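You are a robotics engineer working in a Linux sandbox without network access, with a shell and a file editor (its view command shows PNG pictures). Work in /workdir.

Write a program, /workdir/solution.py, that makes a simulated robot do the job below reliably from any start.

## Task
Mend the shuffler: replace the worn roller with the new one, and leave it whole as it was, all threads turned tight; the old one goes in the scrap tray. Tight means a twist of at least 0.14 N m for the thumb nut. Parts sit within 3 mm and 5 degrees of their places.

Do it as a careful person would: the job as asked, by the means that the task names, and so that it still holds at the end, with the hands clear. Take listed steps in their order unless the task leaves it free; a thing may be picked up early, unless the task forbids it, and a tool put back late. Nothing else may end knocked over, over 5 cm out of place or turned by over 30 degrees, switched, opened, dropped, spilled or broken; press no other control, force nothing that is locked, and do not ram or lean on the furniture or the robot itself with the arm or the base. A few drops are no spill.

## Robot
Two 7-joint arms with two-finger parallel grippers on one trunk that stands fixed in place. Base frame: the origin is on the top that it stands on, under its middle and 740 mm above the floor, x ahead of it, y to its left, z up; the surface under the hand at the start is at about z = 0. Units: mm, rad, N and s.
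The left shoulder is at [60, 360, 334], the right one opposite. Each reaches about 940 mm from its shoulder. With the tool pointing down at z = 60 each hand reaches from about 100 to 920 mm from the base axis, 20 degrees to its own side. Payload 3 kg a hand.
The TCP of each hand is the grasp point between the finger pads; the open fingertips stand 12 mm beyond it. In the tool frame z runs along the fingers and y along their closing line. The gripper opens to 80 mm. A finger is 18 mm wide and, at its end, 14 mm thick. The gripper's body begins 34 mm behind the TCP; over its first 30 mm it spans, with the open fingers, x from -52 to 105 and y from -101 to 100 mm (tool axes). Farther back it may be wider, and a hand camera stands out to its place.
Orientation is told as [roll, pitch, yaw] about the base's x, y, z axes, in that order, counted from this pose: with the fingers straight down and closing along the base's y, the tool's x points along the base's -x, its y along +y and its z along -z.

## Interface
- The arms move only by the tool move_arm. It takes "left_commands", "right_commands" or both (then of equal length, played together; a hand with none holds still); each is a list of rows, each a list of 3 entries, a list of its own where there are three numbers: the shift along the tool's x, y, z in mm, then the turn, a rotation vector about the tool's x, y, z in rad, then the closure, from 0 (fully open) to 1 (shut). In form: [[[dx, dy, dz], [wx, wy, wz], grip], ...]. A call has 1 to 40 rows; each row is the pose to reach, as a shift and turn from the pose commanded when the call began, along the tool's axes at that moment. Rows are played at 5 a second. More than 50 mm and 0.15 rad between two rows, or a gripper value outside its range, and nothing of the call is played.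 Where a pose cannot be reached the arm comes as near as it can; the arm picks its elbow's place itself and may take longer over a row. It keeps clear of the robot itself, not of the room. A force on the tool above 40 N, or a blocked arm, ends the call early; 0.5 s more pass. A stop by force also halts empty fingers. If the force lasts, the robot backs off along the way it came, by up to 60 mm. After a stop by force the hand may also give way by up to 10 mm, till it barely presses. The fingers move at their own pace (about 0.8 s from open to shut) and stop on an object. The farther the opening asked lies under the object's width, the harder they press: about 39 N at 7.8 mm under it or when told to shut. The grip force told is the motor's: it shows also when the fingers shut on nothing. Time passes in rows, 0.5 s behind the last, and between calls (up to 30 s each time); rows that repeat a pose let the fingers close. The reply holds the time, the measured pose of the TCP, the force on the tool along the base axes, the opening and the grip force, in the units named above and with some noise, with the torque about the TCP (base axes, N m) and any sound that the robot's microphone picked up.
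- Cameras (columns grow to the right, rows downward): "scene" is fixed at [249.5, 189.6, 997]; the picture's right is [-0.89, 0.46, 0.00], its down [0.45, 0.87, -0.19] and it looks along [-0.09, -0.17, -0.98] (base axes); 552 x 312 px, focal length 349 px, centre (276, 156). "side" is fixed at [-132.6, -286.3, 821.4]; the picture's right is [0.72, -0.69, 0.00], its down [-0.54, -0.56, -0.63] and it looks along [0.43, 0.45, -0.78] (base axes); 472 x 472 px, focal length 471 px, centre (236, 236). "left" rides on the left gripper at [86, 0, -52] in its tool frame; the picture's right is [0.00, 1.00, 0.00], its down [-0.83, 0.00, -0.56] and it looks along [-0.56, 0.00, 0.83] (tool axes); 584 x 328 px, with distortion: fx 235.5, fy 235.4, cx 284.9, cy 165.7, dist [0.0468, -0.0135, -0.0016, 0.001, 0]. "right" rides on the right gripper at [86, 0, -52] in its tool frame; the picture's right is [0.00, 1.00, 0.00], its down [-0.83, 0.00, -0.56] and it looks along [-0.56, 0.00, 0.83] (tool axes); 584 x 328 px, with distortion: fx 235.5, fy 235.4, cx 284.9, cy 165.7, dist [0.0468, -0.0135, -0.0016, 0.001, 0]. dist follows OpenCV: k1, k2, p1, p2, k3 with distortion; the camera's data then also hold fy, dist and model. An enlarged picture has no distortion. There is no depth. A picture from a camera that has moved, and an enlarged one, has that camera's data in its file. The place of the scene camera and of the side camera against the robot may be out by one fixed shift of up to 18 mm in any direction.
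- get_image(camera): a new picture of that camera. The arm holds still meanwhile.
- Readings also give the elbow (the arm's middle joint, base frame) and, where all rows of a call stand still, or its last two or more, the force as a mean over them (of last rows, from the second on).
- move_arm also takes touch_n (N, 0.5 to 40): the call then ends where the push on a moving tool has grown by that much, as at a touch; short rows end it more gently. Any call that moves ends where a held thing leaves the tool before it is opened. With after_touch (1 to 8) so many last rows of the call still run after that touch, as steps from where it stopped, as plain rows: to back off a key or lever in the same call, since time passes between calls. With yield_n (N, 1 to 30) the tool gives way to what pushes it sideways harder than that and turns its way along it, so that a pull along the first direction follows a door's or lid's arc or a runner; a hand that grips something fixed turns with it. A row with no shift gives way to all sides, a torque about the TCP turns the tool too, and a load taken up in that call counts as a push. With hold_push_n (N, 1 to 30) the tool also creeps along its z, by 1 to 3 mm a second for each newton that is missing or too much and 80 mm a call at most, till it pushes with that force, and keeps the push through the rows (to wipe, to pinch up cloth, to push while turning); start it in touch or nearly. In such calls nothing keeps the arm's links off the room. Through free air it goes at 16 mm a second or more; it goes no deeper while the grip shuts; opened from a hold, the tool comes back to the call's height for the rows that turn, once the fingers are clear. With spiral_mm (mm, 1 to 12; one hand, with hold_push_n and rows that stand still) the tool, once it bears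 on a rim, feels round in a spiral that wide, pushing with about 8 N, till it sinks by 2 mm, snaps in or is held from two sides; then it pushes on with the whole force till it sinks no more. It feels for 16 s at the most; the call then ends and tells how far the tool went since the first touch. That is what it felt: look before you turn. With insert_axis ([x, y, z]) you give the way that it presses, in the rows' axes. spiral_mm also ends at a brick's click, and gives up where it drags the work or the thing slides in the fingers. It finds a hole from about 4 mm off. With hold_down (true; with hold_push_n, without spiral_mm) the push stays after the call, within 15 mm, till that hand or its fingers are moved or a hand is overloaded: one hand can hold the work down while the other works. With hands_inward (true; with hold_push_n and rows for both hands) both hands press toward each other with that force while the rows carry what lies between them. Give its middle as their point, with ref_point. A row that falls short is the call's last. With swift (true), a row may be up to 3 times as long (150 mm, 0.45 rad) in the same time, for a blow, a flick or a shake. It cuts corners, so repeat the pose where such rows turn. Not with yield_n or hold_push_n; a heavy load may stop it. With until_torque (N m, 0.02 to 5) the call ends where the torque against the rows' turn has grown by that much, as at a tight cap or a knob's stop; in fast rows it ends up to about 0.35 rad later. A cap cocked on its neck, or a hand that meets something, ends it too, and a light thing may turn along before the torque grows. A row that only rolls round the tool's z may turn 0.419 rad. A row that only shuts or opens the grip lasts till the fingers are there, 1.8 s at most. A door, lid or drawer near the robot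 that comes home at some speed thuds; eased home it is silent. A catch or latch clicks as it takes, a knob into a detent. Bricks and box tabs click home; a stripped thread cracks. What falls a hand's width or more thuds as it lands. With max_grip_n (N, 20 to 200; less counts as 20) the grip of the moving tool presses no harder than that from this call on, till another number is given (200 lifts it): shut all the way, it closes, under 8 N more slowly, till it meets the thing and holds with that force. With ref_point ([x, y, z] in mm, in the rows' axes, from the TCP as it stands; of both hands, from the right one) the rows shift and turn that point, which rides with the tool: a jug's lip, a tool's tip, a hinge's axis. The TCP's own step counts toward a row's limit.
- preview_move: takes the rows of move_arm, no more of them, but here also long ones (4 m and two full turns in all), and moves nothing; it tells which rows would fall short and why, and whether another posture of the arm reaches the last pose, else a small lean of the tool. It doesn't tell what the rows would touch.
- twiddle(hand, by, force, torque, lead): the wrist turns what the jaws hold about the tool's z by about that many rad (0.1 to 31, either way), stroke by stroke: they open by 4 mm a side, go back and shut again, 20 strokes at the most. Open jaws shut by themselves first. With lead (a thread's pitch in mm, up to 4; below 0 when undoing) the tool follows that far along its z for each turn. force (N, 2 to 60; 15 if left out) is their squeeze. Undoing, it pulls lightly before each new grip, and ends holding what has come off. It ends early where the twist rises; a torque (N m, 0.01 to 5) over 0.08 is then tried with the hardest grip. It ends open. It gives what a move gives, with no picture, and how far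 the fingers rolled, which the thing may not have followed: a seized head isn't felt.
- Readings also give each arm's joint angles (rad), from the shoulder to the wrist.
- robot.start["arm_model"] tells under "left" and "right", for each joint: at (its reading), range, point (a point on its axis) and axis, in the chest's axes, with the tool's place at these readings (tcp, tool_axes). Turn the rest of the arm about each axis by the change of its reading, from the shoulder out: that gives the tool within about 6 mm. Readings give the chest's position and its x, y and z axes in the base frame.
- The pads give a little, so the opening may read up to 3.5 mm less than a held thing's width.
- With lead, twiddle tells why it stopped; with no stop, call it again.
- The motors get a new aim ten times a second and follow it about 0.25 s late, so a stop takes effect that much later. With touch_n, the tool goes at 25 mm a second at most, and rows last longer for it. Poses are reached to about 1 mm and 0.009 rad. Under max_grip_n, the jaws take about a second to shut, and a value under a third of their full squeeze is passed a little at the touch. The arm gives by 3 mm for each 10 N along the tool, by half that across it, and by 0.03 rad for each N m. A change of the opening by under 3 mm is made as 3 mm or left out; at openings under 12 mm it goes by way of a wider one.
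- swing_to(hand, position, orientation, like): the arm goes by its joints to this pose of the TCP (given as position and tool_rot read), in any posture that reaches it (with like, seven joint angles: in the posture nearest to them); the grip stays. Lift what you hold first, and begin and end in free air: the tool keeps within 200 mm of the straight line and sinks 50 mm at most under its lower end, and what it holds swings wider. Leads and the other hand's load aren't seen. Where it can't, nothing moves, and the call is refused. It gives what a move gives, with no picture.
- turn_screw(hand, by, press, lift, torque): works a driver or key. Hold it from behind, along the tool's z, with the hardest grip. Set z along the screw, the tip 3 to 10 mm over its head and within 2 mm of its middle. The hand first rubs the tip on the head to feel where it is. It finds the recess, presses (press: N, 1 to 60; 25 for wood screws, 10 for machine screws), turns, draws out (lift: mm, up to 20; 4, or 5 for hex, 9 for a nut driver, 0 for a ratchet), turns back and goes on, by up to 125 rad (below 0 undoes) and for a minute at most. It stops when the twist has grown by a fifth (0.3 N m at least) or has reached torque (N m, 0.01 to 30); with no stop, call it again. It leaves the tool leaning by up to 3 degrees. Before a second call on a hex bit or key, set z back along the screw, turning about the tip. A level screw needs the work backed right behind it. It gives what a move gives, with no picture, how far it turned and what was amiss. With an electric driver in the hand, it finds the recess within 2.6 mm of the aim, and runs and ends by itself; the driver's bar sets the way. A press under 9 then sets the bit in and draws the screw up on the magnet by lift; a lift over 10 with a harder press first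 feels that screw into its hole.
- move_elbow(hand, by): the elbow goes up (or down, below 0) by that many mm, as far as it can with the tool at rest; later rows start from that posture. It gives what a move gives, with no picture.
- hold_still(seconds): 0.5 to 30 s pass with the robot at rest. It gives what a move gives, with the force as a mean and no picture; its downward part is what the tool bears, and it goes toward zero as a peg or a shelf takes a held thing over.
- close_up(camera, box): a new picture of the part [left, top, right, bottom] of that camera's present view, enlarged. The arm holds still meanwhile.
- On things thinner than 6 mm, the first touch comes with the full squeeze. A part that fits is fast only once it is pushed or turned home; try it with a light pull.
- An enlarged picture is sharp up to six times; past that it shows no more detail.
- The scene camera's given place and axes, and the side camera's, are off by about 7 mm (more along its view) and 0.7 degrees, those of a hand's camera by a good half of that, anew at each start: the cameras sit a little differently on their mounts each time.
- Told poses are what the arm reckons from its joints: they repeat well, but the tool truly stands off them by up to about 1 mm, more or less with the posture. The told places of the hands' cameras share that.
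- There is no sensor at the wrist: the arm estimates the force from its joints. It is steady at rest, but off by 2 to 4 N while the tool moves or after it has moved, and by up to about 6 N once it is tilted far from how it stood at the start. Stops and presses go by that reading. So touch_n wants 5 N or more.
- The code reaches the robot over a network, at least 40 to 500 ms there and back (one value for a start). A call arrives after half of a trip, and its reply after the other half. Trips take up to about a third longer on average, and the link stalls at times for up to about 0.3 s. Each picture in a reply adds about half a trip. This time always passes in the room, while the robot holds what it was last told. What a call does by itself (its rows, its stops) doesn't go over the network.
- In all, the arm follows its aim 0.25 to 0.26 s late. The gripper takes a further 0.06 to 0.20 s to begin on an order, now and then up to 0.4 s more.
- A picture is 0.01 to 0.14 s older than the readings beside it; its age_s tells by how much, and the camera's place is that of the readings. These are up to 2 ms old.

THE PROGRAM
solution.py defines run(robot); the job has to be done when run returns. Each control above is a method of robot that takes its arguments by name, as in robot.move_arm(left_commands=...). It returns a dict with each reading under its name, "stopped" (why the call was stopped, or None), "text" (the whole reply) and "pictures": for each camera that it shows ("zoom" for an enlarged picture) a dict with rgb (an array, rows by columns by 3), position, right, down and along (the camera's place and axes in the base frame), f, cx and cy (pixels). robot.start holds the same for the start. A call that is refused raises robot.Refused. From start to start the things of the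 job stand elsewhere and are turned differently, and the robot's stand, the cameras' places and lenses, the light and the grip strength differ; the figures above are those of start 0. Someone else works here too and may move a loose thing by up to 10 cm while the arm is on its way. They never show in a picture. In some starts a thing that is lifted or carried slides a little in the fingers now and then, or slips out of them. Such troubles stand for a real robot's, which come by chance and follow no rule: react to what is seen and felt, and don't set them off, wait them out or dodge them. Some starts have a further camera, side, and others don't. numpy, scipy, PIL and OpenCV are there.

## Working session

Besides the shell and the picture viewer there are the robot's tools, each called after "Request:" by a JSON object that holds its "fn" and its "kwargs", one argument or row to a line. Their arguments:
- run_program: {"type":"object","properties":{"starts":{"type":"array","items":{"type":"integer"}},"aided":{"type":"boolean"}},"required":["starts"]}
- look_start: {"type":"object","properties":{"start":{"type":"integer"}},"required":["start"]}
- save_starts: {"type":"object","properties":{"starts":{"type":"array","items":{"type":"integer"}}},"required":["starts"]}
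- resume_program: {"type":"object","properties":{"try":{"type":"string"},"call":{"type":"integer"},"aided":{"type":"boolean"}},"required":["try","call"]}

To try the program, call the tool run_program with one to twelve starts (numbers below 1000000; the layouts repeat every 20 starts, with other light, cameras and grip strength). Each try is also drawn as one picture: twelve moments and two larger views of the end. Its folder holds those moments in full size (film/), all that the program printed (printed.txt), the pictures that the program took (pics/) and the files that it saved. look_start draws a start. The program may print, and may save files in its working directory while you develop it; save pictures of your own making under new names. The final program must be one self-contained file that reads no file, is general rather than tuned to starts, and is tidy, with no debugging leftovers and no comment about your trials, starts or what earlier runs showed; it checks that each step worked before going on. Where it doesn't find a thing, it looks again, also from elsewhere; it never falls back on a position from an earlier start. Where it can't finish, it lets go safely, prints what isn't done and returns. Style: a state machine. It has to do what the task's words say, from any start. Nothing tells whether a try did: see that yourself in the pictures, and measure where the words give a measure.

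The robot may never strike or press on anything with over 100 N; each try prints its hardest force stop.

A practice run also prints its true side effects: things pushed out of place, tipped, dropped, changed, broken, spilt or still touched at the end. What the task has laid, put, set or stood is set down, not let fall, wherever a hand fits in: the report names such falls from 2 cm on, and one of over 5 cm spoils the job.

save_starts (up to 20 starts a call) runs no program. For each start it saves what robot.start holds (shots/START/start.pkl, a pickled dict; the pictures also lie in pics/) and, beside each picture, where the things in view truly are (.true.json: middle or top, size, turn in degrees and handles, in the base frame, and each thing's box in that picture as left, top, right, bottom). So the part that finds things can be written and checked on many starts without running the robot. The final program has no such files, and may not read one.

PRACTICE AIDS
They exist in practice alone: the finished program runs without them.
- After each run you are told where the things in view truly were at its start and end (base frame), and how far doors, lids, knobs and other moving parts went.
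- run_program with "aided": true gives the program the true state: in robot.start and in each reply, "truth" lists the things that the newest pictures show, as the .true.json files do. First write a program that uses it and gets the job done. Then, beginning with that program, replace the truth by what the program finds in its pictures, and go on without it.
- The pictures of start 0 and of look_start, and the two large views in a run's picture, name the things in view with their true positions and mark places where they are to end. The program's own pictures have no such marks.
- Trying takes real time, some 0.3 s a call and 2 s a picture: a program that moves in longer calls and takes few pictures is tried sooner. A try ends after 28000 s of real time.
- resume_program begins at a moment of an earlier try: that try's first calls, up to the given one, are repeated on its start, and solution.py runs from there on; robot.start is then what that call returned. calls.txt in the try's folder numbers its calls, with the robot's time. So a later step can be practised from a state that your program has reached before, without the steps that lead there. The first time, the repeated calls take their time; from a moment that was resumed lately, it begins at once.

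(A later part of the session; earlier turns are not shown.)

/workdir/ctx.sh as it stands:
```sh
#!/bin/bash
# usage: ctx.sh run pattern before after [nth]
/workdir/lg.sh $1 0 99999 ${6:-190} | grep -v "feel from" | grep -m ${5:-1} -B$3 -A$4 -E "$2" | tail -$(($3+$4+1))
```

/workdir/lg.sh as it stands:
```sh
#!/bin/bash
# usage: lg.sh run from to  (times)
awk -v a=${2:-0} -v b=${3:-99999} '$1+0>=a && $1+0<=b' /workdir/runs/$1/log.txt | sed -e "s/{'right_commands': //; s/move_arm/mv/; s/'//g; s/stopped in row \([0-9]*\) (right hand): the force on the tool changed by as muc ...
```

Request:
{"fn": "run_program", "kwargs": {
  "starts": [24,27,36,38,35,23,22,25,26,28,29,30],
  "aided": true
}}

```text
start 24: the program ran to its end; ended at 1517 s after 633 calls; force stops 0; side effects: none; picture: runs/019_start24/film.png
truly, at the start (base frame, mm): card shuffler middle [296.0, 141.0, 46.0], turned -113.0 degrees; card feeder middle [313.0, 183.0, 90.0], turned -113.0 degrees; feed roller middle [323.0, 207.0, 69.0], turned -113.0 degrees; new roller middle [196.0, 326.0, 19.0], turned -65.0 degrees; thumb nut middle [260.0, 207.0, 91.0], turned -113.0 degrees; thumb nut middle [367.0, 162.0, 91.0], turned -113.0 degrees; worn roller middle [304.0, 161.0, 69.0], turned -113.0 degrees; scrap tray top [305.0, -100.0, 4.0], turned -90.0 degrees; leaflet middle [598.0, 173.0, 133.0], turned -99.0 degrees; scrap tray middle [305.0, -100.0, 13.0], turned -90.0 degrees; roller rest middle [196.0, 327.0, 11.0], turned -65.0 degrees
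truly, at the end (base frame, mm): card shuffler middle [289.0, 144.0, 46.0], turned -114.0 degrees; card feeder middle [308.0, 186.0, 90.0], turned -114.0 degrees; feed roller middle [318.0, 210.0, 69.0], turned -114.0 degrees; new roller middle [298.0, 165.0, 69.0], turned 67.0 degrees; thumb nut middle [255.0, 211.0, 91.0], turned -35.0 degrees; thumb nut middle [361.0, 164.0, 91.0], turned -160.0 degrees; worn roller middle [304.0, -99.0, 15.0], turned -112.0 degrees; scrap tray top [305.0, -100.0, 4.0], turned -90.0 degrees; scrap tray middle [305.0, -100.0, 13.0], turned -90.0 degrees
While screwing the thumb nuts tight: the thumb nut is not where it was.
While screwing the thumb nuts tight: the thumb nut does not lie as it did.
While screwing the thumb nuts tight: a thumb nut had to be set upright.
The shuffler is mended.

start 27: the program ran to its end; ended at 526 s after 241 calls; force stops 0; side effects: none; picture: runs/019_start27/film.png
truly, at the start (base frame, mm): card shuffler middle [293.0, 104.0, 46.0], turned -68.0 degrees; card feeder middle [275.0, 147.0, 90.0], turned -68.0 degrees; feed roller middle [266.0, 171.0, 69.0], turned -68.0 degrees; new roller middle [107.0, 204.0, 19.0], turned -78.0 degrees; thumb nut middle [221.0, 126.0, 91.0], turned -68.0 degrees; thumb nut middle [329.0, 169.0, 91.0], turned -68.0 degrees; worn roller middle [285.0, 124.0, 69.0], turned -68.0 degrees; scrap tray top [255.0, -150.0, 4.0], turned -90.0 degrees; leaflet middle [516.0, 84.0, 133.0], turned -89.0 degrees
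truly, at the end (base frame, mm): 
While taking off the thumb nuts: the thumb nut slipped out of the fingers.
While taking off the thumb nuts: there is no clear way there.
While taking off the thumb nuts: there is no clear way there.
While taking off the thumb nuts: there is no clear way there.
While taking off the thumb nuts: there is no clear way there.
While taking off the thumb nuts: there is no clear way there.
While taking off the thumb nuts: there is no clear way there.
While taking off the thumb nuts: there is no clear way there.
While taking off the thumb nuts: there is no clear way there.
While taking off the thumb nuts: there is no clear way there.
While taking off the thumb nuts: there is no clear way there.
While taking off the thumb nuts: there is no clear way there.
Not done: taking off the thumb nuts; taking off the card feeder; putting the worn roller in the scrap tray; fitting the new roller; putting the card feeder back; screwing the thumb nuts tight; checking the work.

start 36: the program ran to its end; ended at 1235 s after 548 calls; force stops 0; side effects: none; picture: runs/019_start36/film.png
truly, at the start (base frame, mm): card shuffler middle [402.0, 170.0, 46.0], turned -117.0 degrees; card feeder middle [423.0, 211.0, 90.0], turned -117.0 degrees; feed roller middle [435.0, 234.0, 69.0], turned -117.0 degrees; new roller middle [171.0, 269.0, 19.0], turned -67.0 degrees; thumb nut middle [372.0, 238.0, 91.0], turned -117.0 degrees; thumb nut middle [475.0, 186.0, 91.0], turned -117.0 degrees; worn roller middle [412.0, 189.0, 69.0], turned -117.0 degrees; scrap tray top [305.0, -100.0, 4.0], turned -90.0 degrees; leaflet middle [645.0, 264.0, 133.0], turned -91.0 degrees; scrap tray middle [305.0, -100.0, 13.0], turned -90.0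 degrees; roller rest middle [170.0, 270.0, 11.0], turned -67.0 degrees
truly, at the end (base frame, mm): card shuffler middle [399.0, 160.0, 46.0], turned -114.0 degrees; card feeder middle [480.0, -162.0, 15.0], turned -117.0 degrees; feed roller middle [429.0, 225.0, 69.0], turned -114.0 degrees; new roller middle [521.0, -20.0, 11.0], turned -114.0 degrees; thumb nut middle [301.0, 21.0, 12.0], turned 179.0 degrees; thumb nut middle [421.0, -41.0, 12.0], turned 109.0 degrees; worn roller middle [305.0, -99.0, 15.0], turned -117.0 degrees; scrap tray top [305.0, -100.0, 4.0], turned -90.0 degrees; scrap tray middle [305.0, -100.0, 13.0], turned -90.0 degrees
While fitting the new roller: the new roller does not go into its seat.
While fitting the new roller: the new roller does not go into its seat.
While fitting the new roller: the new roller does not go into its seat.
While fitting the new roller: the new roller does not go into its seat.
While fitting the new roller: the new roller does not go into its seat.
While fitting the new roller: the new roller does not go into its seat.
While fitting the new roller: the new roller does not go into its seat.
While fitting the new roller: the new roller does not go into its seat.
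While fitting the new roller: the new roller does not go into its seat.
While fitting the new roller: the new roller does not go into its seat.
While fitting the new roller: the new roller does not go into its seat.
While fitting the new roller: the new roller does not go into its seat.
Not done: fitting the new roller; putting the card feeder back; screwing the thumb nuts tight; checking the work.

start 38: the program ran to its end; ended at 1995 s after 3751 calls; force stops 0; side effects: none; picture: runs/019_start38/film.png
truly, at the start (base frame, mm): card shuffler middle [308.0, 166.0, 46.0], turned -118.0 degrees; card feeder middle [330.0, 207.0, 90.0], turned -118.0 degrees; feed roller middle [342.0, 229.0, 69.0], turned -118.0 degrees; new roller middle [194.0, 418.0, 19.0], turned -118.0 degrees; thumb nut middle [279.0, 235.0, 91.0], turned -118.0 degrees; thumb nut middle [381.0, 180.0, 91.0], turned -118.0 degrees; worn roller middle [318.0, 185.0, 69.0], turned -118.0 degrees; scrap tray top [305.0, -50.0, 4.0], turned -90.0 degrees; leaflet middle [585.0, 95.0, 133.0], turned -105.0 degrees; scrap tray middle [305.0, -50.0, 13.0], turned -90.0 degrees; roller rest middle [194.0, 418.0, 11.0], turned -118.0 degrees
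truly, at the end (base frame, mm): card shuffler middle [307.0, 166.0, 46.0], turned -118.0 degrees; card feeder middle [501.0, -341.0, 15.0], turned -118.0 degrees; feed roller middle [341.0, 229.0, 69.0], turned -118.0 degrees; new roller middle [193.0, 417.0, 19.0], turned -118.0 degrees; thumb nut middle [422.0, -140.0, 12.0], turned 126.0 degrees; thumb nut middle [441.0, -222.0, 12.0], turned 57.0 degrees; worn roller middle [304.0, -50.0, 15.0], turned -148.0 degrees; scrap tray top [305.0, -50.0, 4.0], turned -90.0 degrees; roller rest middle [194.0, 418.0, 11.0], turned -119.0 degrees
While fitting the new roller: the arm stopped on its way: the arm fell short.
While fitting the new roller: there is no clear way there.
While fitting the new roller: there is no clear way there.
While fitting the new roller: there is no clear way there.
While fitting the new roller: there is no clear way there.
While fitting the new roller: there is no clear way there.
While fitting the new roller: there is no clear way there.
While fitting the new roller: there is no clear way there.
While fitting the new roller: there is no clear way there.
While fitting the new roller: there is no clear way there.
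While fitting the new roller: there is no clear way there.
While fitting the new roller: there is no clear way there.
Not done: fitting the new roller; putting the card feeder back; screwing the thumb nuts tight; checking the work.

start 35: the program ran to its end; ended at 1602 s after 737 calls; force stops 0; side effects: none; picture: runs/019_start35/film.png
truly, at the start (base frame, mm): card shuffler middle [328.0, 75.0, 46.0], turned -73.0 degrees; card feeder middle [314.0, 119.0, 90.0], turned -73.0 degrees; feed roller middle [307.0, 143.0, 69.0], turned -73.0 degrees; new roller middle [193.0, 294.0, 19.0], turned -92.0 degrees; thumb nut middle [259.0, 103.0, 91.0], turned -73.0 degrees; thumb nut middle [370.0, 137.0, 91.0], turned -73.0 degrees; worn roller middle [321.0, 96.0, 69.0], turned -73.0 degrees; scrap tray top [305.0, -150.0, 4.0], turned -90.0 degrees; leaflet middle [586.0, 136.0, 133.0], turned -97.0 degrees; scrap tray middle [305.0, -150.0, 13.0], turned -90.0 degrees
truly, at the end (base frame, mm): card shuffler middle [324.0, 72.0, 46.0], turned -71.0 degrees; card feeder middle [310.0, 115.0, 90.0], turned -71.0 degrees; feed roller middle [301.0, 139.0, 69.0], turned -71.0 degrees; new roller middle [317.0, 93.0, 69.0], turned 109.0 degrees; thumb nut middle [254.0, 97.0, 91.0], turned 101.0 degrees; thumb nut middle [381.0, -74.0, 10.0], turned -63.0 degrees; worn roller middle [305.0, -151.0, 15.0], turned -41.0 degrees; scrap tray top [305.0, -150.0, 4.0], turned -90.0 degrees; scrap tray middle [305.0, -150.0, 13.0], turned -90.0 degrees; leaflet middle [586.0, 136.0, 133.0], turned -97.0 degrees
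While fitting the new roller: the fingers met something at the new roller.
While screwing the thumb nuts tight: the thumb nut slipped out of the fingers.
While screwing the thumb nuts tight: there is no clear way there.
While screwing the thumb nuts tight: there is no clear way there.
While screwing the thumb nuts tight: there is no clear way there.
While screwing the thumb nuts tight: there is no clear way there.
While screwing the thumb nuts tight: there is no clear way there.
While screwing the thumb nuts tight: there is no clear way there.
While screwing the thumb nuts tight: there is no clear way there.
While screwing the thumb nuts tight: there is no clear way there.
While screwing the thumb nuts tight: there is no clear way there.
While screwing the thumb nuts tight: there is no clear way there.
While screwing the thumb nuts tight: there is no clear way there.
Not done: screwing the thumb nuts tight; checking the work.

start 23: the program ran to its end; ended at 1183 s after 657 calls; force stops 0; side effects: none; picture: runs/019_start23/film.png
truly, at the start (base frame, mm): card shuffler middle [228.0, 97.0, 46.0], turned -141.0 degrees; card feeder middle [264.0, 126.0, 90.0], turned -141.0 degrees; feed roller middle [283.0, 142.0, 69.0], turned -141.0 degrees; new roller middle [216.0, 288.0, 19.0], turned -70.0 degrees; thumb nut middle [228.0, 172.0, 91.0], turned -141.0 degrees; thumb nut middle [301.0, 82.0, 91.0], turned -141.0 degrees; worn roller middle [244.0, 111.0, 69.0], turned -141.0 degrees; scrap tray top [255.0, -200.0, 4.0], turned -90.0 degrees; leaflet middle [598.0, 137.0, 133.0], turned -92.0 degrees
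truly, at the end (base frame, mm): card shuffler middle [226.0, 94.0, 46.0], turned -142.0 degrees; card feeder middle [262.0, 122.0, 90.0], turned -142.0 degrees; feed roller middle [283.0, 138.0, 69.0], turned -142.0 degrees; new roller middle [244.0, 108.0, 69.0], turned -142.0 degrees; thumb nut middle [317.0, 0.0, 12.0], turned -121.0 degrees; thumb nut middle [299.0, -40.0, 12.0], turned 96.0 degrees; worn roller middle [253.0, -182.0, 15.0], turned 97.0 degrees; scrap tray top [255.0, -200.0, 4.0], turned -90.0 degrees; scrap tray middle [255.0, -200.0, 13.0], turned -90.0 degrees
While putting the worn roller in the scrap tray: the arm stopped on its way: the arm fell short.
While screwing the thumb nuts tight: the thumb nut slipped out of the fingers.
While screwing the thumb nuts tight: there is no clear way there.
While screwing the thumb nuts tight: the thumb nut does not lie as it did.
While screwing the thumb nuts tight: there is no clear way there.
While screwing the thumb nuts tight: there is no clear way there.
While screwing the thumb nuts tight: the thumb nut does not lie as it did.
While screwing the thumb nuts tight: there is no clear way there.
While screwing the thumb nuts tight: there is no clear way there.
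While screwing the thumb nuts tight: the thumb nut does not lie as it did.
While screwing the thumb nuts tight: there is no clear way there.
While screwing the thumb nuts tight: there is no clear way there.
While screwing the thumb nuts tight: there is no clear way there.
Not done: screwing the thumb nuts tight; checking the work.

start 22: the program ran to its end; ended at 1369 s after 497 calls; force stops 0; side effects: none; picture: runs/019_start22/film.png
truly, at the start (base frame, mm): card shuffler middle [389.0, 54.0, 46.0], turned -114.0 degrees; card feeder middle [408.0, 96.0, 90.0], turned -114.0 degrees; feed roller middle [418.0, 119.0, 69.0], turned -114.0 degrees; new roller middle [391.0, 243.0, 19.0], turned -103.0 degrees; thumb nut middle [355.0, 121.0, 91.0], turned -114.0 degrees; thumb nut middle [461.0, 73.0, 91.0], turned -114.0 degrees; worn roller middle [398.0, 73.0, 69.0], turned -114.0 degrees; scrap tray top [305.0, -200.0, 4.0], turned -90.0 degrees; leaflet middle [660.0, -31.0, 133.0], turned -90.0 degrees; roller rest middle [391.0, 244.0, 11.0], turned -103.0 degrees; scrap tray middle [305.0, -200.0, 13.0], turned -90.0 degrees
truly, at the end (base frame, mm): card shuffler middle [386.0, 51.0, 46.0], turned -114.0 degrees; card feeder middle [405.0, 93.0, 90.0], turned -114.0 degrees; feed roller middle [415.0, 116.0, 69.0], turned -114.0 degrees; new roller middle [395.0, 71.0, 69.0], turned -114.0 degrees; thumb nut middle [352.0, 117.0, 91.0], turned -142.0 degrees; thumb nut middle [458.0, 71.0, 91.0], turned -143.0 degrees; worn roller middle [304.0, -199.0, 15.0], turned -114.0 degrees; scrap tray top [305.0, -200.0, 4.0], turned -90.0 degrees; scrap tray middle [305.0, -200.0, 13.0], turned -90.0 degrees
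While fitting the new roller: the new roller has to be taken another way.
The shuffler is mended.

start 25: the program ran to its end; ended at 1388 s after 448 calls; force stops 0; side effects: none; picture: runs/019_start25/film.png
truly, at the start (base frame, mm): card shuffler middle [268.0, 117.0, 46.0], turned -116.0 degrees; card feeder middle [288.0, 159.0, 90.0], turned -116.0 degrees; feed roller middle [300.0, 182.0, 69.0], turned -116.0 degrees; new roller middle [361.0, 333.0, 19.0], turned -57.0 degrees; thumb nut middle [237.0, 185.0, 91.0], turned -116.0 degrees; thumb nut middle [341.0, 134.0, 91.0], turned -116.0 degrees; worn roller middle [278.0, 137.0, 69.0], turned -116.0 degrees; scrap tray top [305.0, -150.0, 4.0], turned -90.0 degrees; leaflet middle [544.0, -20.0, 133.0], turned -84.0 degrees; roller rest middle [361.0, 334.0, 11.0], turned -57.0 degrees; scrap tray middle [305.0, -150.0, 13.0], turned -90.0 degrees
truly, at the end (base frame, mm): card shuffler middle [267.0, 115.0, 46.0], turned -117.0 degrees; card feeder middle [289.0, 156.0, 90.0], turned -117.0 degrees; feed roller middle [299.0, 179.0, 69.0], turned -117.0 degrees; new roller middle [277.0, 135.0, 69.0], turned -117.0 degrees; thumb nut middle [237.0, 183.0, 91.0], turned 67.0 degrees; thumb nut middle [340.0, 131.0, 91.0], turned 79.0 degrees; worn roller middle [304.0, -149.0, 15.0], turned -117.0 degrees; scrap tray top [305.0, -150.0, 4.0], turned -90.0 degrees; leaflet middle [544.0, -20.0, 133.0], turned -84.0 degrees; scrap tray middle [305.0, -150.0, 13.0], turned -90.0 degrees
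The shuffler is mended.

start 26: the program ran to its end; ended at 1051 s after 531 calls; force stops 1, the hardest at 91 N; side effects: none; picture: runs/019_start26/film.png
truly, at the start (base frame, mm): card shuffler middle [236.0, 104.0, 46.0], turned -94.0 degrees; card feeder middle [239.0, 150.0, 90.0], turned -94.0 degrees; feed roller middle [241.0, 175.0, 69.0], turned -94.0 degrees; new roller middle [253.0, 306.0, 19.0], turned -73.0 degrees; thumb nut middle [181.0, 155.0, 91.0], turned -94.0 degrees; thumb nut middle [297.0, 146.0, 91.0], turned -94.0 degrees; worn roller middle [237.0, 125.0, 69.0], turned -94.0 degrees; scrap tray top [205.0, -200.0, 4.0], turned -90.0 degrees; leaflet middle [479.0, 87.0, 133.0], turned -94.0 degrees; roller rest middle [253.0, 306.0, 11.0], turned -73.0 degrees
truly, at the end (base frame, mm): card shuffler middle [234.0, 102.0, 46.0], turned -93.0 degrees; card feeder middle [462.0, -321.0, 15.0], turned -93.0 degrees; feed roller middle [238.0, 174.0, 69.0], turned -93.0 degrees; new roller middle [253.0, 306.0, 19.0], turned -73.0 degrees; thumb nut middle [322.0, -80.0, 12.0], turned 112.0 degrees; thumb nut middle [362.0, -161.0, 12.0], turned 133.0 degrees; worn roller middle [588.0, -274.0, 11.0], turned -28.0 degrees; scrap tray top [205.0, -200.0, 4.0], turned -90.0 degrees; leaflet middle [479.0, 87.0, 133.0], turned -94.0 degrees; scrap tray middle [205.0, -200.0, 13.0], turned -90.0 degrees
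While putting the worn roller in the scrap tray: something is in the way of the worn roller.
While putting the worn roller in the scrap tray: something is in the way of the worn roller.
While putting the worn roller in the scrap tray: something is in the way of the worn roller.
While putting the worn roller in the scrap tray: something is in the way of the worn roller.
While putting the worn roller in the scrap tray: something is in the way of the worn roller.
While putting the worn roller in the scrap tray: something is in the way of the worn roller.
While putting the worn roller in the scrap tray: something is in the way of the worn roller.
While putting the worn roller in the scrap tray: something is in the way of the worn roller.
While putting the worn roller in the scrap tray: something is in the way of the worn roller.
While putting the worn roller in the scrap tray: something is in the way of the worn roller.
While putting the worn roller in the scrap tray: something is in the way of the worn roller.
While putting the worn roller in the scrap tray: something is in the way of the worn roller.
Not done: putting the worn roller in the scrap tray; fitting the new roller; putting the card feeder back; screwing the thumb nuts tight; checking the work.

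start 28: the program ran to its end; ended at 1321 s after 443 calls; force stops 0; side effects: none; picture: runs/019_start28/film.png
truly, at the start (base frame, mm): card shuffler middle [172.0, 52.0, 46.0], turned -80.0 degrees; card feeder middle [164.0, 97.0, 90.0], turned -80.0 degrees; feed roller middle [160.0, 122.0, 69.0], turned -80.0 degrees; new roller middle [354.0, 311.0, 19.0], turned -125.0 degrees; thumb nut middle [107.0, 88.0, 91.0], turned -80.0 degrees; thumb nut middle [221.0, 108.0, 91.0], turned -80.0 degrees; worn roller middle [169.0, 73.0, 69.0], turned -80.0 degrees; scrap tray top [392.0, 46.0, 4.0], turned -45.0 degrees; leaflet middle [616.0, 146.0, 133.0], turned -95.0 degrees; scrap tray middle [392.0, 46.0, 13.0], turned -45.0 degrees; roller rest middle [354.0, 312.0, 11.0], turned -125.0 degrees
truly, at the end (base frame, mm): card shuffler middle [170.0, 47.0, 46.0], turned -78.0 degrees; card feeder middle [161.0, 92.0, 90.0], turned -78.0 degrees; feed roller middle [155.0, 117.0, 69.0], turned -78.0 degrees; new roller middle [165.0, 69.0, 69.0], turned -78.0 degrees; thumb nut middle [104.0, 81.0, 91.0], turned -105.0 degrees; thumb nut middle [217.0, 105.0, 91.0], turned 86.0 degrees; worn roller middle [391.0, 48.0, 15.0], turned -78.0 degrees; scrap tray top [392.0, 46.0, 4.0], turned -45.0 degrees; scrap tray middle [392.0, 46.0, 13.0], turned -45.0 degrees
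The shuffler is mended.

start 29: the program ran to its end; ended at 1309 s after 449 calls; force stops 0; side effects: none; picture: runs/019_start29/film.png
truly, at the start (base frame, mm): card shuffler middle [388.0, 4.0, 46.0], turned -121.0 degrees; card feeder middle [412.0, 44.0, 90.0], turned -121.0 degrees; feed roller middle [425.0, 65.0, 69.0], turned -121.0 degrees; new roller middle [312.0, 256.0, 19.0], turned -83.0 degrees; thumb nut middle [363.0, 75.0, 91.0], turned -121.0 degrees; thumb nut middle [462.0, 14.0, 91.0], turned -121.0 degrees; worn roller middle [399.0, 23.0, 69.0], turned -121.0 degrees; scrap tray top [305.0, -250.0, 4.0], turned -90.0 degrees; leaflet middle [638.0, 34.0, 133.0], turned -96.0 degrees; roller rest middle [312.0, 257.0, 11.0], turned -83.0 degrees; scrap tray middle [305.0, -250.0, 13.0], turned -90.0 degrees
truly, at the end (base frame, mm): card shuffler middle [385.0, 4.0, 46.0], turned -120.0 degrees; card feeder middle [408.0, 43.0, 90.0], turned -120.0 degrees; feed roller middle [421.0, 66.0, 69.0], turned -120.0 degrees; new roller middle [396.0, 23.0, 69.0], turned 60.0 degrees; thumb nut middle [358.0, 74.0, 91.0], turned -173.0 degrees; thumb nut middle [458.0, 15.0, 91.0], turned -142.0 degrees; worn roller middle [305.0, -231.0, 15.0], turned -120.0 degrees; scrap tray top [305.0, -250.0, 4.0], turned -90.0 degrees; scrap tray middle [305.0, -250.0, 13.0], turned -90.0 degrees; leaflet middle [638.0, 34.0, 133.0], turned -96.0 degrees
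The shuffler is mended.

start 30: the program ran to its end; ended at 1361 s after 470 calls; force stops 0; side effects: none; picture: runs/019_start30/film.png
truly, at the start (base frame, mm): card shuffler middle [243.0, 47.0, 46.0], turned -72.0 degrees; card feeder middle [228.0, 91.0, 90.0], turned -72.0 degrees; feed roller middle [220.0, 115.0, 69.0], turned -72.0 degrees; new roller middle [358.0, 271.0, 19.0], turned -56.0 degrees; thumb nut middle [173.0, 74.0, 91.0], turned -72.0 degrees; thumb nut middle [283.0, 110.0, 91.0], turned -72.0 degrees; worn roller middle [236.0, 68.0, 69.0], turned -72.0 degrees; scrap tray top [255.0, -200.0, 4.0], turned -90.0 degrees; leaflet middle [542.0, -23.0, 133.0], turned -75.0 degrees; roller rest middle [358.0, 271.0, 11.0], turned -56.0 degrees; scrap tray middle [255.0, -200.0, 13.0], turned -90.0 degrees
truly, at the end (base frame, mm): card shuffler middle [240.0, 40.0, 46.0], turned -68.0 degrees; card feeder middle [223.0, 83.0, 90.0], turned -68.0 degrees; feed roller middle [212.0, 107.0, 69.0], turned -68.0 degrees; new roller middle [231.0, 61.0, 69.0], turned 113.0 degrees; thumb nut middle [168.0, 62.0, 91.0], turned 100.0 degrees; thumb nut middle [275.0, 106.0, 91.0], turned 101.0 degrees; worn roller middle [250.0, -214.0, 15.0], turned -135.0 degrees; scrap tray top [255.0, -200.0, 4.0], turned -90.0 degrees; leaflet middle [542.0, -23.0, 133.0], turned -75.0 degrees; scrap tray middle [255.0, -200.0, 13.0], turned -90.0 degrees
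While putting the worn roller in the scrap tray: something is in the way of the worn roller.
The shuffler is mended.
```

```bash
cd /workdir; for s in 27 35 23; do echo "=== $s"; ./ctx.sh 019_start$s 'slipped out' 7 0 1 210;  ./lg.sh 019_start$s 0 9999 230 | grep -v "feel from" | awk '/slipped out/{f=1} f' | grep -E "located|truth|!!|search|fit[0-9]+ thumb" | sed -E 's/truth.*(thumb nut [^;]*;? ?(thumb nut [^;]*)?).*/truth \1/' | head -24 | cut -c1-200; done
```

```text
=== 27
 277.6 fit015 shuffler confirm pics 1 share 0.75 [270.9 145.3 -0.1 0. -0. -66.2] d [ 1.23 -4.86 -0.07 0.01 -0.01 1.82] 0.2s
 277.6 fit016 shuffler confirm pics 1 share 0.75 [270.9 145.3 -0.1 0. -0. -66.2] d [ 1.22 -4.84 -0.08 0.01 -0.01 1.82] 0.2s
 277.6 == LAY
 280.1 hold018 thumb nut d [ 0.9 -0.2 0.6 0.1 3.3 0. ] centre [217.8 122.6 144.2] tilt 2 0.73 1
 281.9 #63 move_elbow {hand: right, by: 300} -> [218.9, 121.4, 157.1] [0.011, -0.012, -0.988] F [0.2, -0.2, 0.8] w 21.8 44.3 el [203, -269, 613] 
 288.5 #65 mv 27} -> [293.7, 11.1, 114.2] [0.007, -0.033, 2.66] F [-0.8, 0.0, 0.4] w 21.8 43.9 el [155, -278, 636] 
 293.4 #66 mv 23} -> [362.4, -93.9, 69.3] [0.005, -0.047, 0.159] F [0.3, 0.2, -1.0] w 0.0 32.0 el [171, -272, 629] >> stopped in row 22 (right hand): the held thing left the tool; the commanded pose is now the 
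 293.4 !! lay Retry(the thumb nut slipped out of the fingers)
 293.4 !! lay Retry(the thumb nut slipped out of the fingers)
 293.4 !! unscrew Retry(the thumb nut slipped out of the fingers)
 320.2 search brass 0.41 [ 398.3 -61.8 0. 0. 0. -104.2] 0.7s
 320.2 search brass 0.27 [182.4 112.3 17. 0. 0. 20.2] 0.7s
 320.2 search brass 0.20 [ 386.3 -101.3 36. 0. 0. 138.6] 0.6s
 320.2 search brass 0.14 [ 340. -82.4 55. 0. 0. -148.8] 0.5s
 320.2 search brass 0.11 [ 321.5 -86.8 70. 0. 0. -139.4] 0.5s
 320.2 search brass 0.14 [313.1 -85. 83. 0. 0. 114.6] 0.4s
 347.0 search brass 0.37 [392.1 -57. 0. 0. 0. 150.3] 0.7s
 347.0 search brass 0.23 [375.2 -85.7 17. 0. 0. 44.6] 0.7s
 347.0 search brass 0.18 [367.5 -98.2 36. 0. 0. 22.6] 0.6s
 347.0 search brass 0.11 [420.9 -28.1 55. 0. 0. 15. ] 0.5s
 347.0 search brass 0.09 [424.3 -15.8 70. 0. 0. -83.7] 0.5s
 347.0 search brass 0.20 [424.3 -19.3 83. 0. 0. 148.6] 0.4s
 347.0 located thumb nut [ 395. -59.3 23.4 179.7 -0. -157.1] None centre [395. -59.2 11.5] tilt 179 0.69 0.48 0.50 0.70 0.51 0.43 0.29 0.40 0.30 0.39 0.25 0.31 0.37 0.95
 358.9 fit040 thumb nut confirm pics 1 share 0.92 [ 394.6 -57.9 20.6 -178. 0.2 -157.1] d [-0.18 1.46 2.78 2.39 -0.21 0. ] 0.0s
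 364.7 fit041 thumb nut confirm pics 1 share 0.97 [ 393.9 -59.7 20.6 179.3 2. -157. ] d [ 1.35 -1.4 0.05 -2.79 -1.84 -0. ] 0.0s
 364.7 fit042 thumb nut confirm pics 2 share 0.94 [ 394.9 -58.7 22.5 -179.5 -0.2 -157. ] d [-1.38 0.5 -1.88 1.26 2.22 0. ] 0.0s
 367.5 !! reach_round NoWay(there is no clear way there)
 367.5 !! unscrew NoWay(there is no clear way there)
 375.1 fit046 thumb nut confirm pics 1 share 0.93 [ 393.9 -59.6 20.3 179.6 2.1 -157. ] d [ 1.28 -0.41 2.21 -0.87 -2.23 0. ] 0.0s
 380.9 fit047 thumb nut confirm pics 1 share 0.95 [ 394.4 -57.7 20.2 -177.8 0.1 -157.1] d [-1.19 1.62 0.17 2.59 1.93 0. ] 0.0s
 380.9 fit048 thumb nut confirm pics 2 share 0.92 [ 394.7 -58.9 22.4 -179.7 0.5 -157.1] d [ 0.15 -1.34 -2.16 -1.95 -0.34 0. ] 0.0s
 382.5 !! reach_round NoWay(there is no clear way there)
=== 35
 1215.7 #474 mv 2} -> [420.0, -181.2, 23.5] [0.0, -0.004, 1.38] F [-1.6, -1.4, -0.1] w 22.1 47.8 el [208, -241, 599] 
 1217.7 #475 mv 6, touch_n: 9.0} -> [420.2, -181.8, 45.4] [-0.002, -0.004, 1.38] F [-2.4, -3.2, -2.3] w 22.1 47.5 el [190, -252, 614] 
 1219.1 #476 mv 3} -> [419.4, -180.9, 65.2] [-0.002, -0.004, 1.38] F [-1.9, -2.1, -1.6] w 22.1 47.7 el [174, -265, 625] 
 1219.1 == SEAT shuffler
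 1220.4 truth thumb nut [420, -181, 54] 109/0
 1220.4 hold211 thumb nut d [-0. 0.5 -0.6 -0.1 2.6 0. ] centre [ 418.8 -181.5 54. ] tilt 2 0.95 1
 1225.5 #480 mv 28} -> [391.2, -16.9, 110.4] [0.003, -0.028, 3.006] F [-0.6, -0.6, -1.3] w 0.0 37.1 el [159, -250, 625] >> heard: thud | stopped in row 17 (right hand): the held thing left the tool; the command
 1225.5 !! seat Retry(the thumb nut slipped out of the fingers)
 1225.5 !! seat Retry(the thumb nut slipped out of the fingers)
 1225.5 !! screw Retry(the thumb nut slipped out of the fingers)
 1229.8 truth thumb nut [381, -74, 10] -63/74
 1246.3 search brass 0.56 [379.9 -74.6 0. 0. 0. 32.6] 0.7s
 1246.3 search brass 0.26 [380.4 -76.8 17. 0. 0. -52.7] 0.7s
 1246.3 search brass 0.24 [402.5 -63.1 36. 0. 0. -71.2] 0.7s
 1246.3 search brass 0.18 [411.2 -60. 55. 0. 0. 112.1] 0.7s
 1246.3 search brass 0.14 [ 352.6 -45.8 70. 0. 0. -100. ] 0.6s
 1246.3 search brass 0.56 [257.9 89.6 83. 0. 0. 173.2] 0.6s
 1267.2 search brass 0.41 [378.6 -80.5 0. 0. 0. 115.3] 0.7s
 1267.2 search brass 0.26 [377.4 -94.1 17. 0. 0. 118.1] 0.8s
 1267.2 search brass 0.18 [410.4 -80.5 36. 0. 0. -67.2] 0.7s
 1267.2 search brass 0.11 [ 370.9 -118.4 55. 0. 0. 33.8] 0.6s
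 1267.2 search brass 0.10 [ 424.3 -80.4 70. 0. 0. -165.7] 0.6s
 1267.2 search brass 0.09 [326.1 -57.4 83. 0. 0. 37.4] 0.5s
 1267.2 located thumb nut [375. -63.5 5.9 74.5 -0. 26.4] None centre [380.1 -73.8 9.1] tilt 74 0.47 0.49 0.44 0.49 0.58 0.34 0.28 0.27 0.27 0.32 0.26 0.90
 1290.7 fit233 thumb nut confirm pics 1 share 0.90 [375.2 -62.4 8.8 79.4 -0.1 25.8] d [ 0.64 2.99 -0.08 4.87 -0.59 0. ] 0.0s
 1296.7 fit234 thumb nut confirm pics 1 share 0.96 [375. -63.5 7.3 76.4 0. 26.4] d [-0.68 -1.55 0.6 -2.97 0.66 -0. ] 0.0s
 1296.7 fit235 thumb nut confirm pics 2 share 0.90 [374.8 -63.4 6.3 76. 0. 26.5] d [-0.12 -0.94 -0.45 -0.48 0.1 -0. ] 0.0s
 1298.5 !! reach_round NoWay(there is no clear way there)
 1298.5 !! screw NoWay(there is no clear way there)
 1320.5 fit242 thumb nut confirm pics 1 share 0.91 [375.3 -62.3 9. 80.5 -0.2 25.4] d [ 0.94 2.75 -0.05 4.48 -1.18 0. ] 0.0s
 1326.5 fit243 thumb nut confirm pics 1 share 0.95 [375.4 -63.8 7.5 76.4 0. 26.5] d [-0.57 -1.66 1.09 -4.07 1.18 -0. ] 0.0s
 1326.5 fit244 thumb nut confirm pics 2 share 0.88 [375.1 -63.6 6.4 75.6 0.1 26.7] d [-0.2 -1.07 -0.53 -0.81 0.19 -0. ] 0.1s
=== 23
 803.7 fit151 thumb nut confirm pics 3 share 0.93 [ 359.2 1.1 -0.5 0. 0. -120.7] d [-0.13 -0.31 -0.48 0.01 0.02 0. ] 0.1s
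 805.0 #372 mv 2} -> [359.8, 1.4, 43.4] [0.002, 0.002, 2.086] F [0.0, -0.3, -0.9] w 37.4 0.0 el [219, -239, 593] 
 806.7 #373 mv 5, touch_n: 7.0} -> [358.8, 0.5, 22.7] [0.0, -0.003, 2.08] F [-0.9, 0.8, -0.5] w 37.4 0.0 el [230, -230, 579] 
 806.7 feel end err [-0.36 -0.56 -0.61 0. -0. -0. ]
 806.7 grip [ 0. 0. 23.8 0. -0. -120. ] 38 [0. 0. 0.]
 807.9 #374 mv 2} -> [358.9, 0.6, 22.9] [0.0, -0.003, 2.08] F [-1.0, 0.7, -0.1] w 22.0 38.4 el [230, -229, 581] 
 809.6 #375 mv 6, touch_n: 9.0} -> [358.3, 0.5, 44.8] [0.0, -0.003, 2.08] F [-0.4, 1.4, -1.1] w 0.0 29.9 el [219, -241, 594] >> stopped in row 6 (right hand): the held thing left the tool; the commanded pose is
 809.6 !! screw Retry(the thumb nut slipped out of the fingers)
 809.6 !! screw Retry(the thumb nut slipped out of the fingers)
 813.3 truth thumb nut [317, 0, 12] -121/180
 826.7 search brass 0.42 [314.9 -2.8 0. 0. 0. -18.8] 0.7s
 826.7 search brass 0.28 [ 307.5 -10.5 17. 0. 0. -104.2] 0.8s
 826.7 search brass 0.28 [306.3 -8.1 36. 0. 0. -91.7] 0.6s
 826.7 search brass 0.14 [343. -55.2 55. 0. 0. 34.4] 0.6s
 826.7 search brass 0.15 [ 361.4 -47.3 70. 0. 0. -168.1] 0.5s
 826.7 search brass 0.12 [316.4 43. 83. 0. 0. -47.8] 0.5s
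 848.9 search brass 0.39 [ 317.6 2.2 0. 0. 0. -128.6] 0.9s
 848.9 search brass 0.23 [302.2 10.1 17. 0. 0. -94.7] 0.9s
 848.9 search brass 0.18 [ 334.3 20.6 36. 0. 0. -109.3] 0.7s
 848.9 search brass 0.15 [ 329.9 8.8 55. 0. 0. -122.3] 0.6s
 848.9 search brass 0.12 [340.2 -47.3 70. 0. 0. 68. ] 0.6s
 848.9 search brass 0.17 [352.2 -42.1 83. 0. 0. -85.6] 0.5s
 848.9 located thumb nut [ 316.4 0.6 23.5 -178.9 -0. -79.6] None centre [316.6 0.6 11.6] tilt 178 0.69 0.70 0.68 0.70 0.70 0.38 0.37 0.30 0.29 0.35 0.29 0.46 0.25 0.92
 870.2 fit177 thumb nut confirm pics 1 share 0.91 [317.8 1.6 20.6 178.2 -1.3 -79.6] d [-0.73 -1.49 2.93 -2.89 1.3 0. ] 0.0s
 875.2 fit178 thumb nut confirm pics 1 share 0.88 [317.2 -0.7 20.9 178.8 1.9 -79.7] d [ 2.1 0.97 -0.25 0.55 -3.24 0. ] 0.0s
 875.2 fit179 thumb nut confirm pics 2 share 0.83 [ 316.1 -0.5 22.8 -177.3 2.3 -79.7] d [-0.48 1.13 -1.82 3.95 -0.35 0. ] 0.0s
 876.5 !! reach_round NoWay(there is no clear way there)
 876.5 !! screw NoWay(there is no clear way there)
 894.4 fit186 thumb nut confirm pics 1 share 0.94 [316.7 2.2 20.5 179.8 -2. -79.8] d [-2.39 -0.97 2.45 -2.92 4.33 0. ] 0.0s
 894.4 !! reach_round Retry(the thumb nut does not lie as it did)
 894.4 !! screw Retry(the thumb nut does not lie as it did)
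 916.1 search brass 0.40 [314.9 -0.4 0. 0. 0. -4.8] 0.7s
```

```bash
cd /workdir; ./ctx.sh 019_start26 'in the way of' 14 0 1 230; echo ...; ./ctx.sh 019_start26 'limit' 6 6 1 260; echo ==== 30;  ./ctx.sh 019_start30 'in the way of' 9 0 1 230; echo ==== 23; ./ctx.sh 019_start23 'fell short' 6 3 1 230
```

```text
 644.9 truth worn roller [236, 124, 111] -93/13
 644.9 hold109 worn roller d [-0.1 0.2 -0.7 -0. 0.5 0. ] centre [235.9 124.4 110.8] tilt 0 0.59 0.53 0.59 0.44 0.31 0.59 0.32 0.23 0.49 0.49 0.49 0.34 0.48 0.40 45
 651.7 #194 mv 17} -> [205.4, -180.5, 69.5] [0.003, 0.288, 0.997] F [-0.2, 1.9, -0.9] w 20.4 38.8 el [136, -353, 652] 
 652.8 truth worn roller [205, -182, 66] -37/21
 652.8 fit110 scrap tray confirm pics 1 share 0.74 [ 203.4 -200.7 1.6 0. -0. -90. ] d [ 0.96 -0.15 1.55 0.03 -0. 0.16] 0.0s
 652.8 fit111 scrap tray confirm pics 1 share 0.85 [ 203.7 -200.7 1.9 0.2 -0.1 -89.8] d [ 0.93 0.17 1.9 0.15 -0.1 0.26] 0.1s
 652.8 fit112 scrap tray confirm pics 1 share 0.86 [ 203.7 -200.7 1.9 0.2 -0.1 -89.8] d [ 0.93 0.17 1.9 0.16 -0.09 0.27] 0.1s
 652.8 fit113 scrap tray confirm pics 3 share 0.59 [ 203.5 -200. 1.2 0.2 0. -90. ] d [-0.73 -0.2 1.19 0.17 0.05 -0.17] 0.1s
 654.4 truth worn roller [205, -181, 66] -37/21
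 654.4 hold115 worn roller d [-0.4 -0.1 0. 0. 0.1 -0.1] centre [ 204.7 -181.5 65.7] tilt 17 0.82 1
 655.7 #199 mv 2} -> [204.5, -180.4, 50.4] [-0.002, 0.279, 0.983] F [0.8, 0.9, 0.7] w 20.4 38.9 el [140, -314, 647] 
 656.7 #200 mv 11, touch_n: 5.0} -> [204.4, -180.6, 50.4] [-0.001, 0.281, 0.984] F [0.8, 0.8, 0.8] w 20.4 39.4 el [140, -314, 647] 
 656.7 feel end err [ 0.07 0.37 31.05 -0. -0. -0.01]
 658.4 #201 mv 2} -> [204.8, -181.2, 84.8] [0.0, 0.279, 0.988] F [2.2, 0.6, -0.4] w 20.4 39.3 el [154, -410, 642] 
 658.4 !! lay Retry(something is in the way of the worn roller)
...
 1030.9 !! lay Retry(something is in the way of the worn roller)
 1030.9 !! scrap Retry(something is in the way of the worn roller)
 1030.9 == LAY
 1032.2 truth worn roller [204, -182, 87] -32/20
 1032.2 hold305 worn roller d [ 0.3 0.4 -0.1 -0. -0.1 0. ] centre [ 204.1 -182.5 86.5] tilt 16 0.77 1
 1033.4 #520 move_elbow {hand: right, by: 300} -> [205.5, -181.0, 89.8] [0.003, 0.274, 1.078] F [0.7, -1.1, -3.7] w 20.4 39.0 el [150, -416, 642] 
 1037.8 #522 mv 19} -> [589.2, -275.5, 61.3] [-0.007, -0.014, 1.072] F [0.1, 1.4, -1.6] w 20.4 39.4 el [281, -468, 548] >> stopped in row 18 (right hand): the force on the tool passed its limit at 91 N (the readings are from after the stop); the commanded pose
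 1037.8 !! lay Retry(the arm stopped on its way: stopped in row 18 (right hand): the force on the tool passed its limit at 91 N (the readings are from after the stop); the commanded pose is now the measured one)
 1039.0 #523 mv 21, touch_n: 5.0} -> [589.1, -275.1, 58.1] [-0.004, -0.01, 1.073] F [0.1, 0.5, -1.9] w 20.4 39.4 el [282, -468, 546] >> TOUCH 
 1040.1 #524 mv 20, touch_n: 5.0} -> [588.6, -275.5, 55.0] [-0.002, -0.01, 1.075] F [0.2, 0.9, -3.2] w 20.4 39.5 el [285, -468, 544] >> TOUCH 
 1041.8 #525 mv 19, touch_n: 5.0} -> [589.0, -274.8, 44.4] [-0.003, -0.01, 1.075] F [0.1, 1.5, -2.1] w 20.4 38.7 el [289, -481, 531] >> TOUCH 
 1043.1 #526 mv 15, touch_n: 5.0} -> [588.7, -275.7, 40.5] [-0.002, -0.01, 1.075] F [0.7, 0.4, -2.5] w 20.4 38.9 el [291, -482, 529] >> TOUCH 
 1043.1 feel end err [-0.5 -0.2 40.5 0.01 0. 0. ]
==== 30
 643.5 truth worn roller [255, -182, 65] -40/14
 643.5 fit115 scrap tray confirm pics 1 share 0.90 [ 254.6 -200.1 1.1 0.1 -0.1 -89.9] d [ 0.22 -0.66 1.14 0.13 -0.07 0.15] 0.1s
 643.5 fit116 scrap tray confirm pics 3 share 0.66 [ 254.9 -200.1 1.1 0.1 -0. -90.1] d [ 0.04 0.31 1.07 0.07 -0.04 -0.18] 0.1s
 645.4 hold118 worn roller d [-0.5 -0.1 0.1 0. 0.1 -0.1] centre [ 255.1 -181.3 64.2] tilt 8 0.91 1
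 647.2 #195 mv 2} -> [255.1, -181.7, 59.3] [0.0, 0.134, 0.908] F [0.8, 1.7, 0.8] w 20.5 39.1 el [134, -317, 649] 
 648.4 #196 mv 14, touch_n: 5.0} -> [254.8, -181.8, 58.2] [0.0, 0.134, 0.908] F [-0.9, 1.4, 0.8] w 20.5 39.1 el [138, -320, 649] 
 649.6 #197 mv 14, touch_n: 5.0} -> [254.8, -181.9, 58.2] [0.0, 0.134, 0.908] F [-0.8, 1.4, 0.7] w 20.5 39.1 el [138, -320, 649] 
 649.6 feel end err [-0.73 0.21 39.91 0. 0. 0. ]
 651.8 #198 mv 2} -> [254.5, -182.0, 92.4] [0.002, 0.133, 0.909] F [0.4, 0.3, -0.5] w 20.5 39.1 el [-23, -251, 630] 
 651.8 !! lay Retry(something is in the way of the worn roller)
==== 23
 589.3 #188 mv 17} -> [253.5, -180.7, 69.7] [-0.004, 0.131, 1.183] F [-0.4, 0.6, -1.0] w 20.7 39.1 el [133, -342, 651] 
 590.4 truth worn roller [253, -181, 65] 159/14
 590.4 fit067 scrap tray confirm pics 1 share 0.87 [ 253.9 -200.6 1.8 0.1 -0.1 -89.7] d [ 0.81 0.2 1.81 0.09 -0.07 0.11] 0.0s
 590.4 fit068 scrap tray confirm pics 3 share 0.70 [ 253.8 -200.6 1.5 0. -0. -89.8] d [-0.02 -0.15 1.46 0.05 -0.04 -0.08] 0.1s
 591.9 hold070 worn roller d [ 0. 0.2 0.3 -0. -0.2 -0. ] centre [ 253.2 -181. 64.3] tilt 8 0.91 1
 592.9 #193 mv 2} -> [253.1, -181.8, 63.9] [-0.004, 0.131, 1.183] F [-0.3, 0.6, -0.4] w 20.7 38.8 el [134, -329, 651] 
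 592.9 !! lay Retry(the arm stopped on its way: the arm fell short)
 592.9 !! scrap Retry(the arm stopped on its way: the arm fell short)
 592.9 == RECOVER
 594.1 #194 mv 2} -> [253.7, -181.7, 92.9] [0.0, 0.131, 1.187] F [-0.7, 0.7, -1.1] w 20.7 38.6 el [140, -419, 645] 
```

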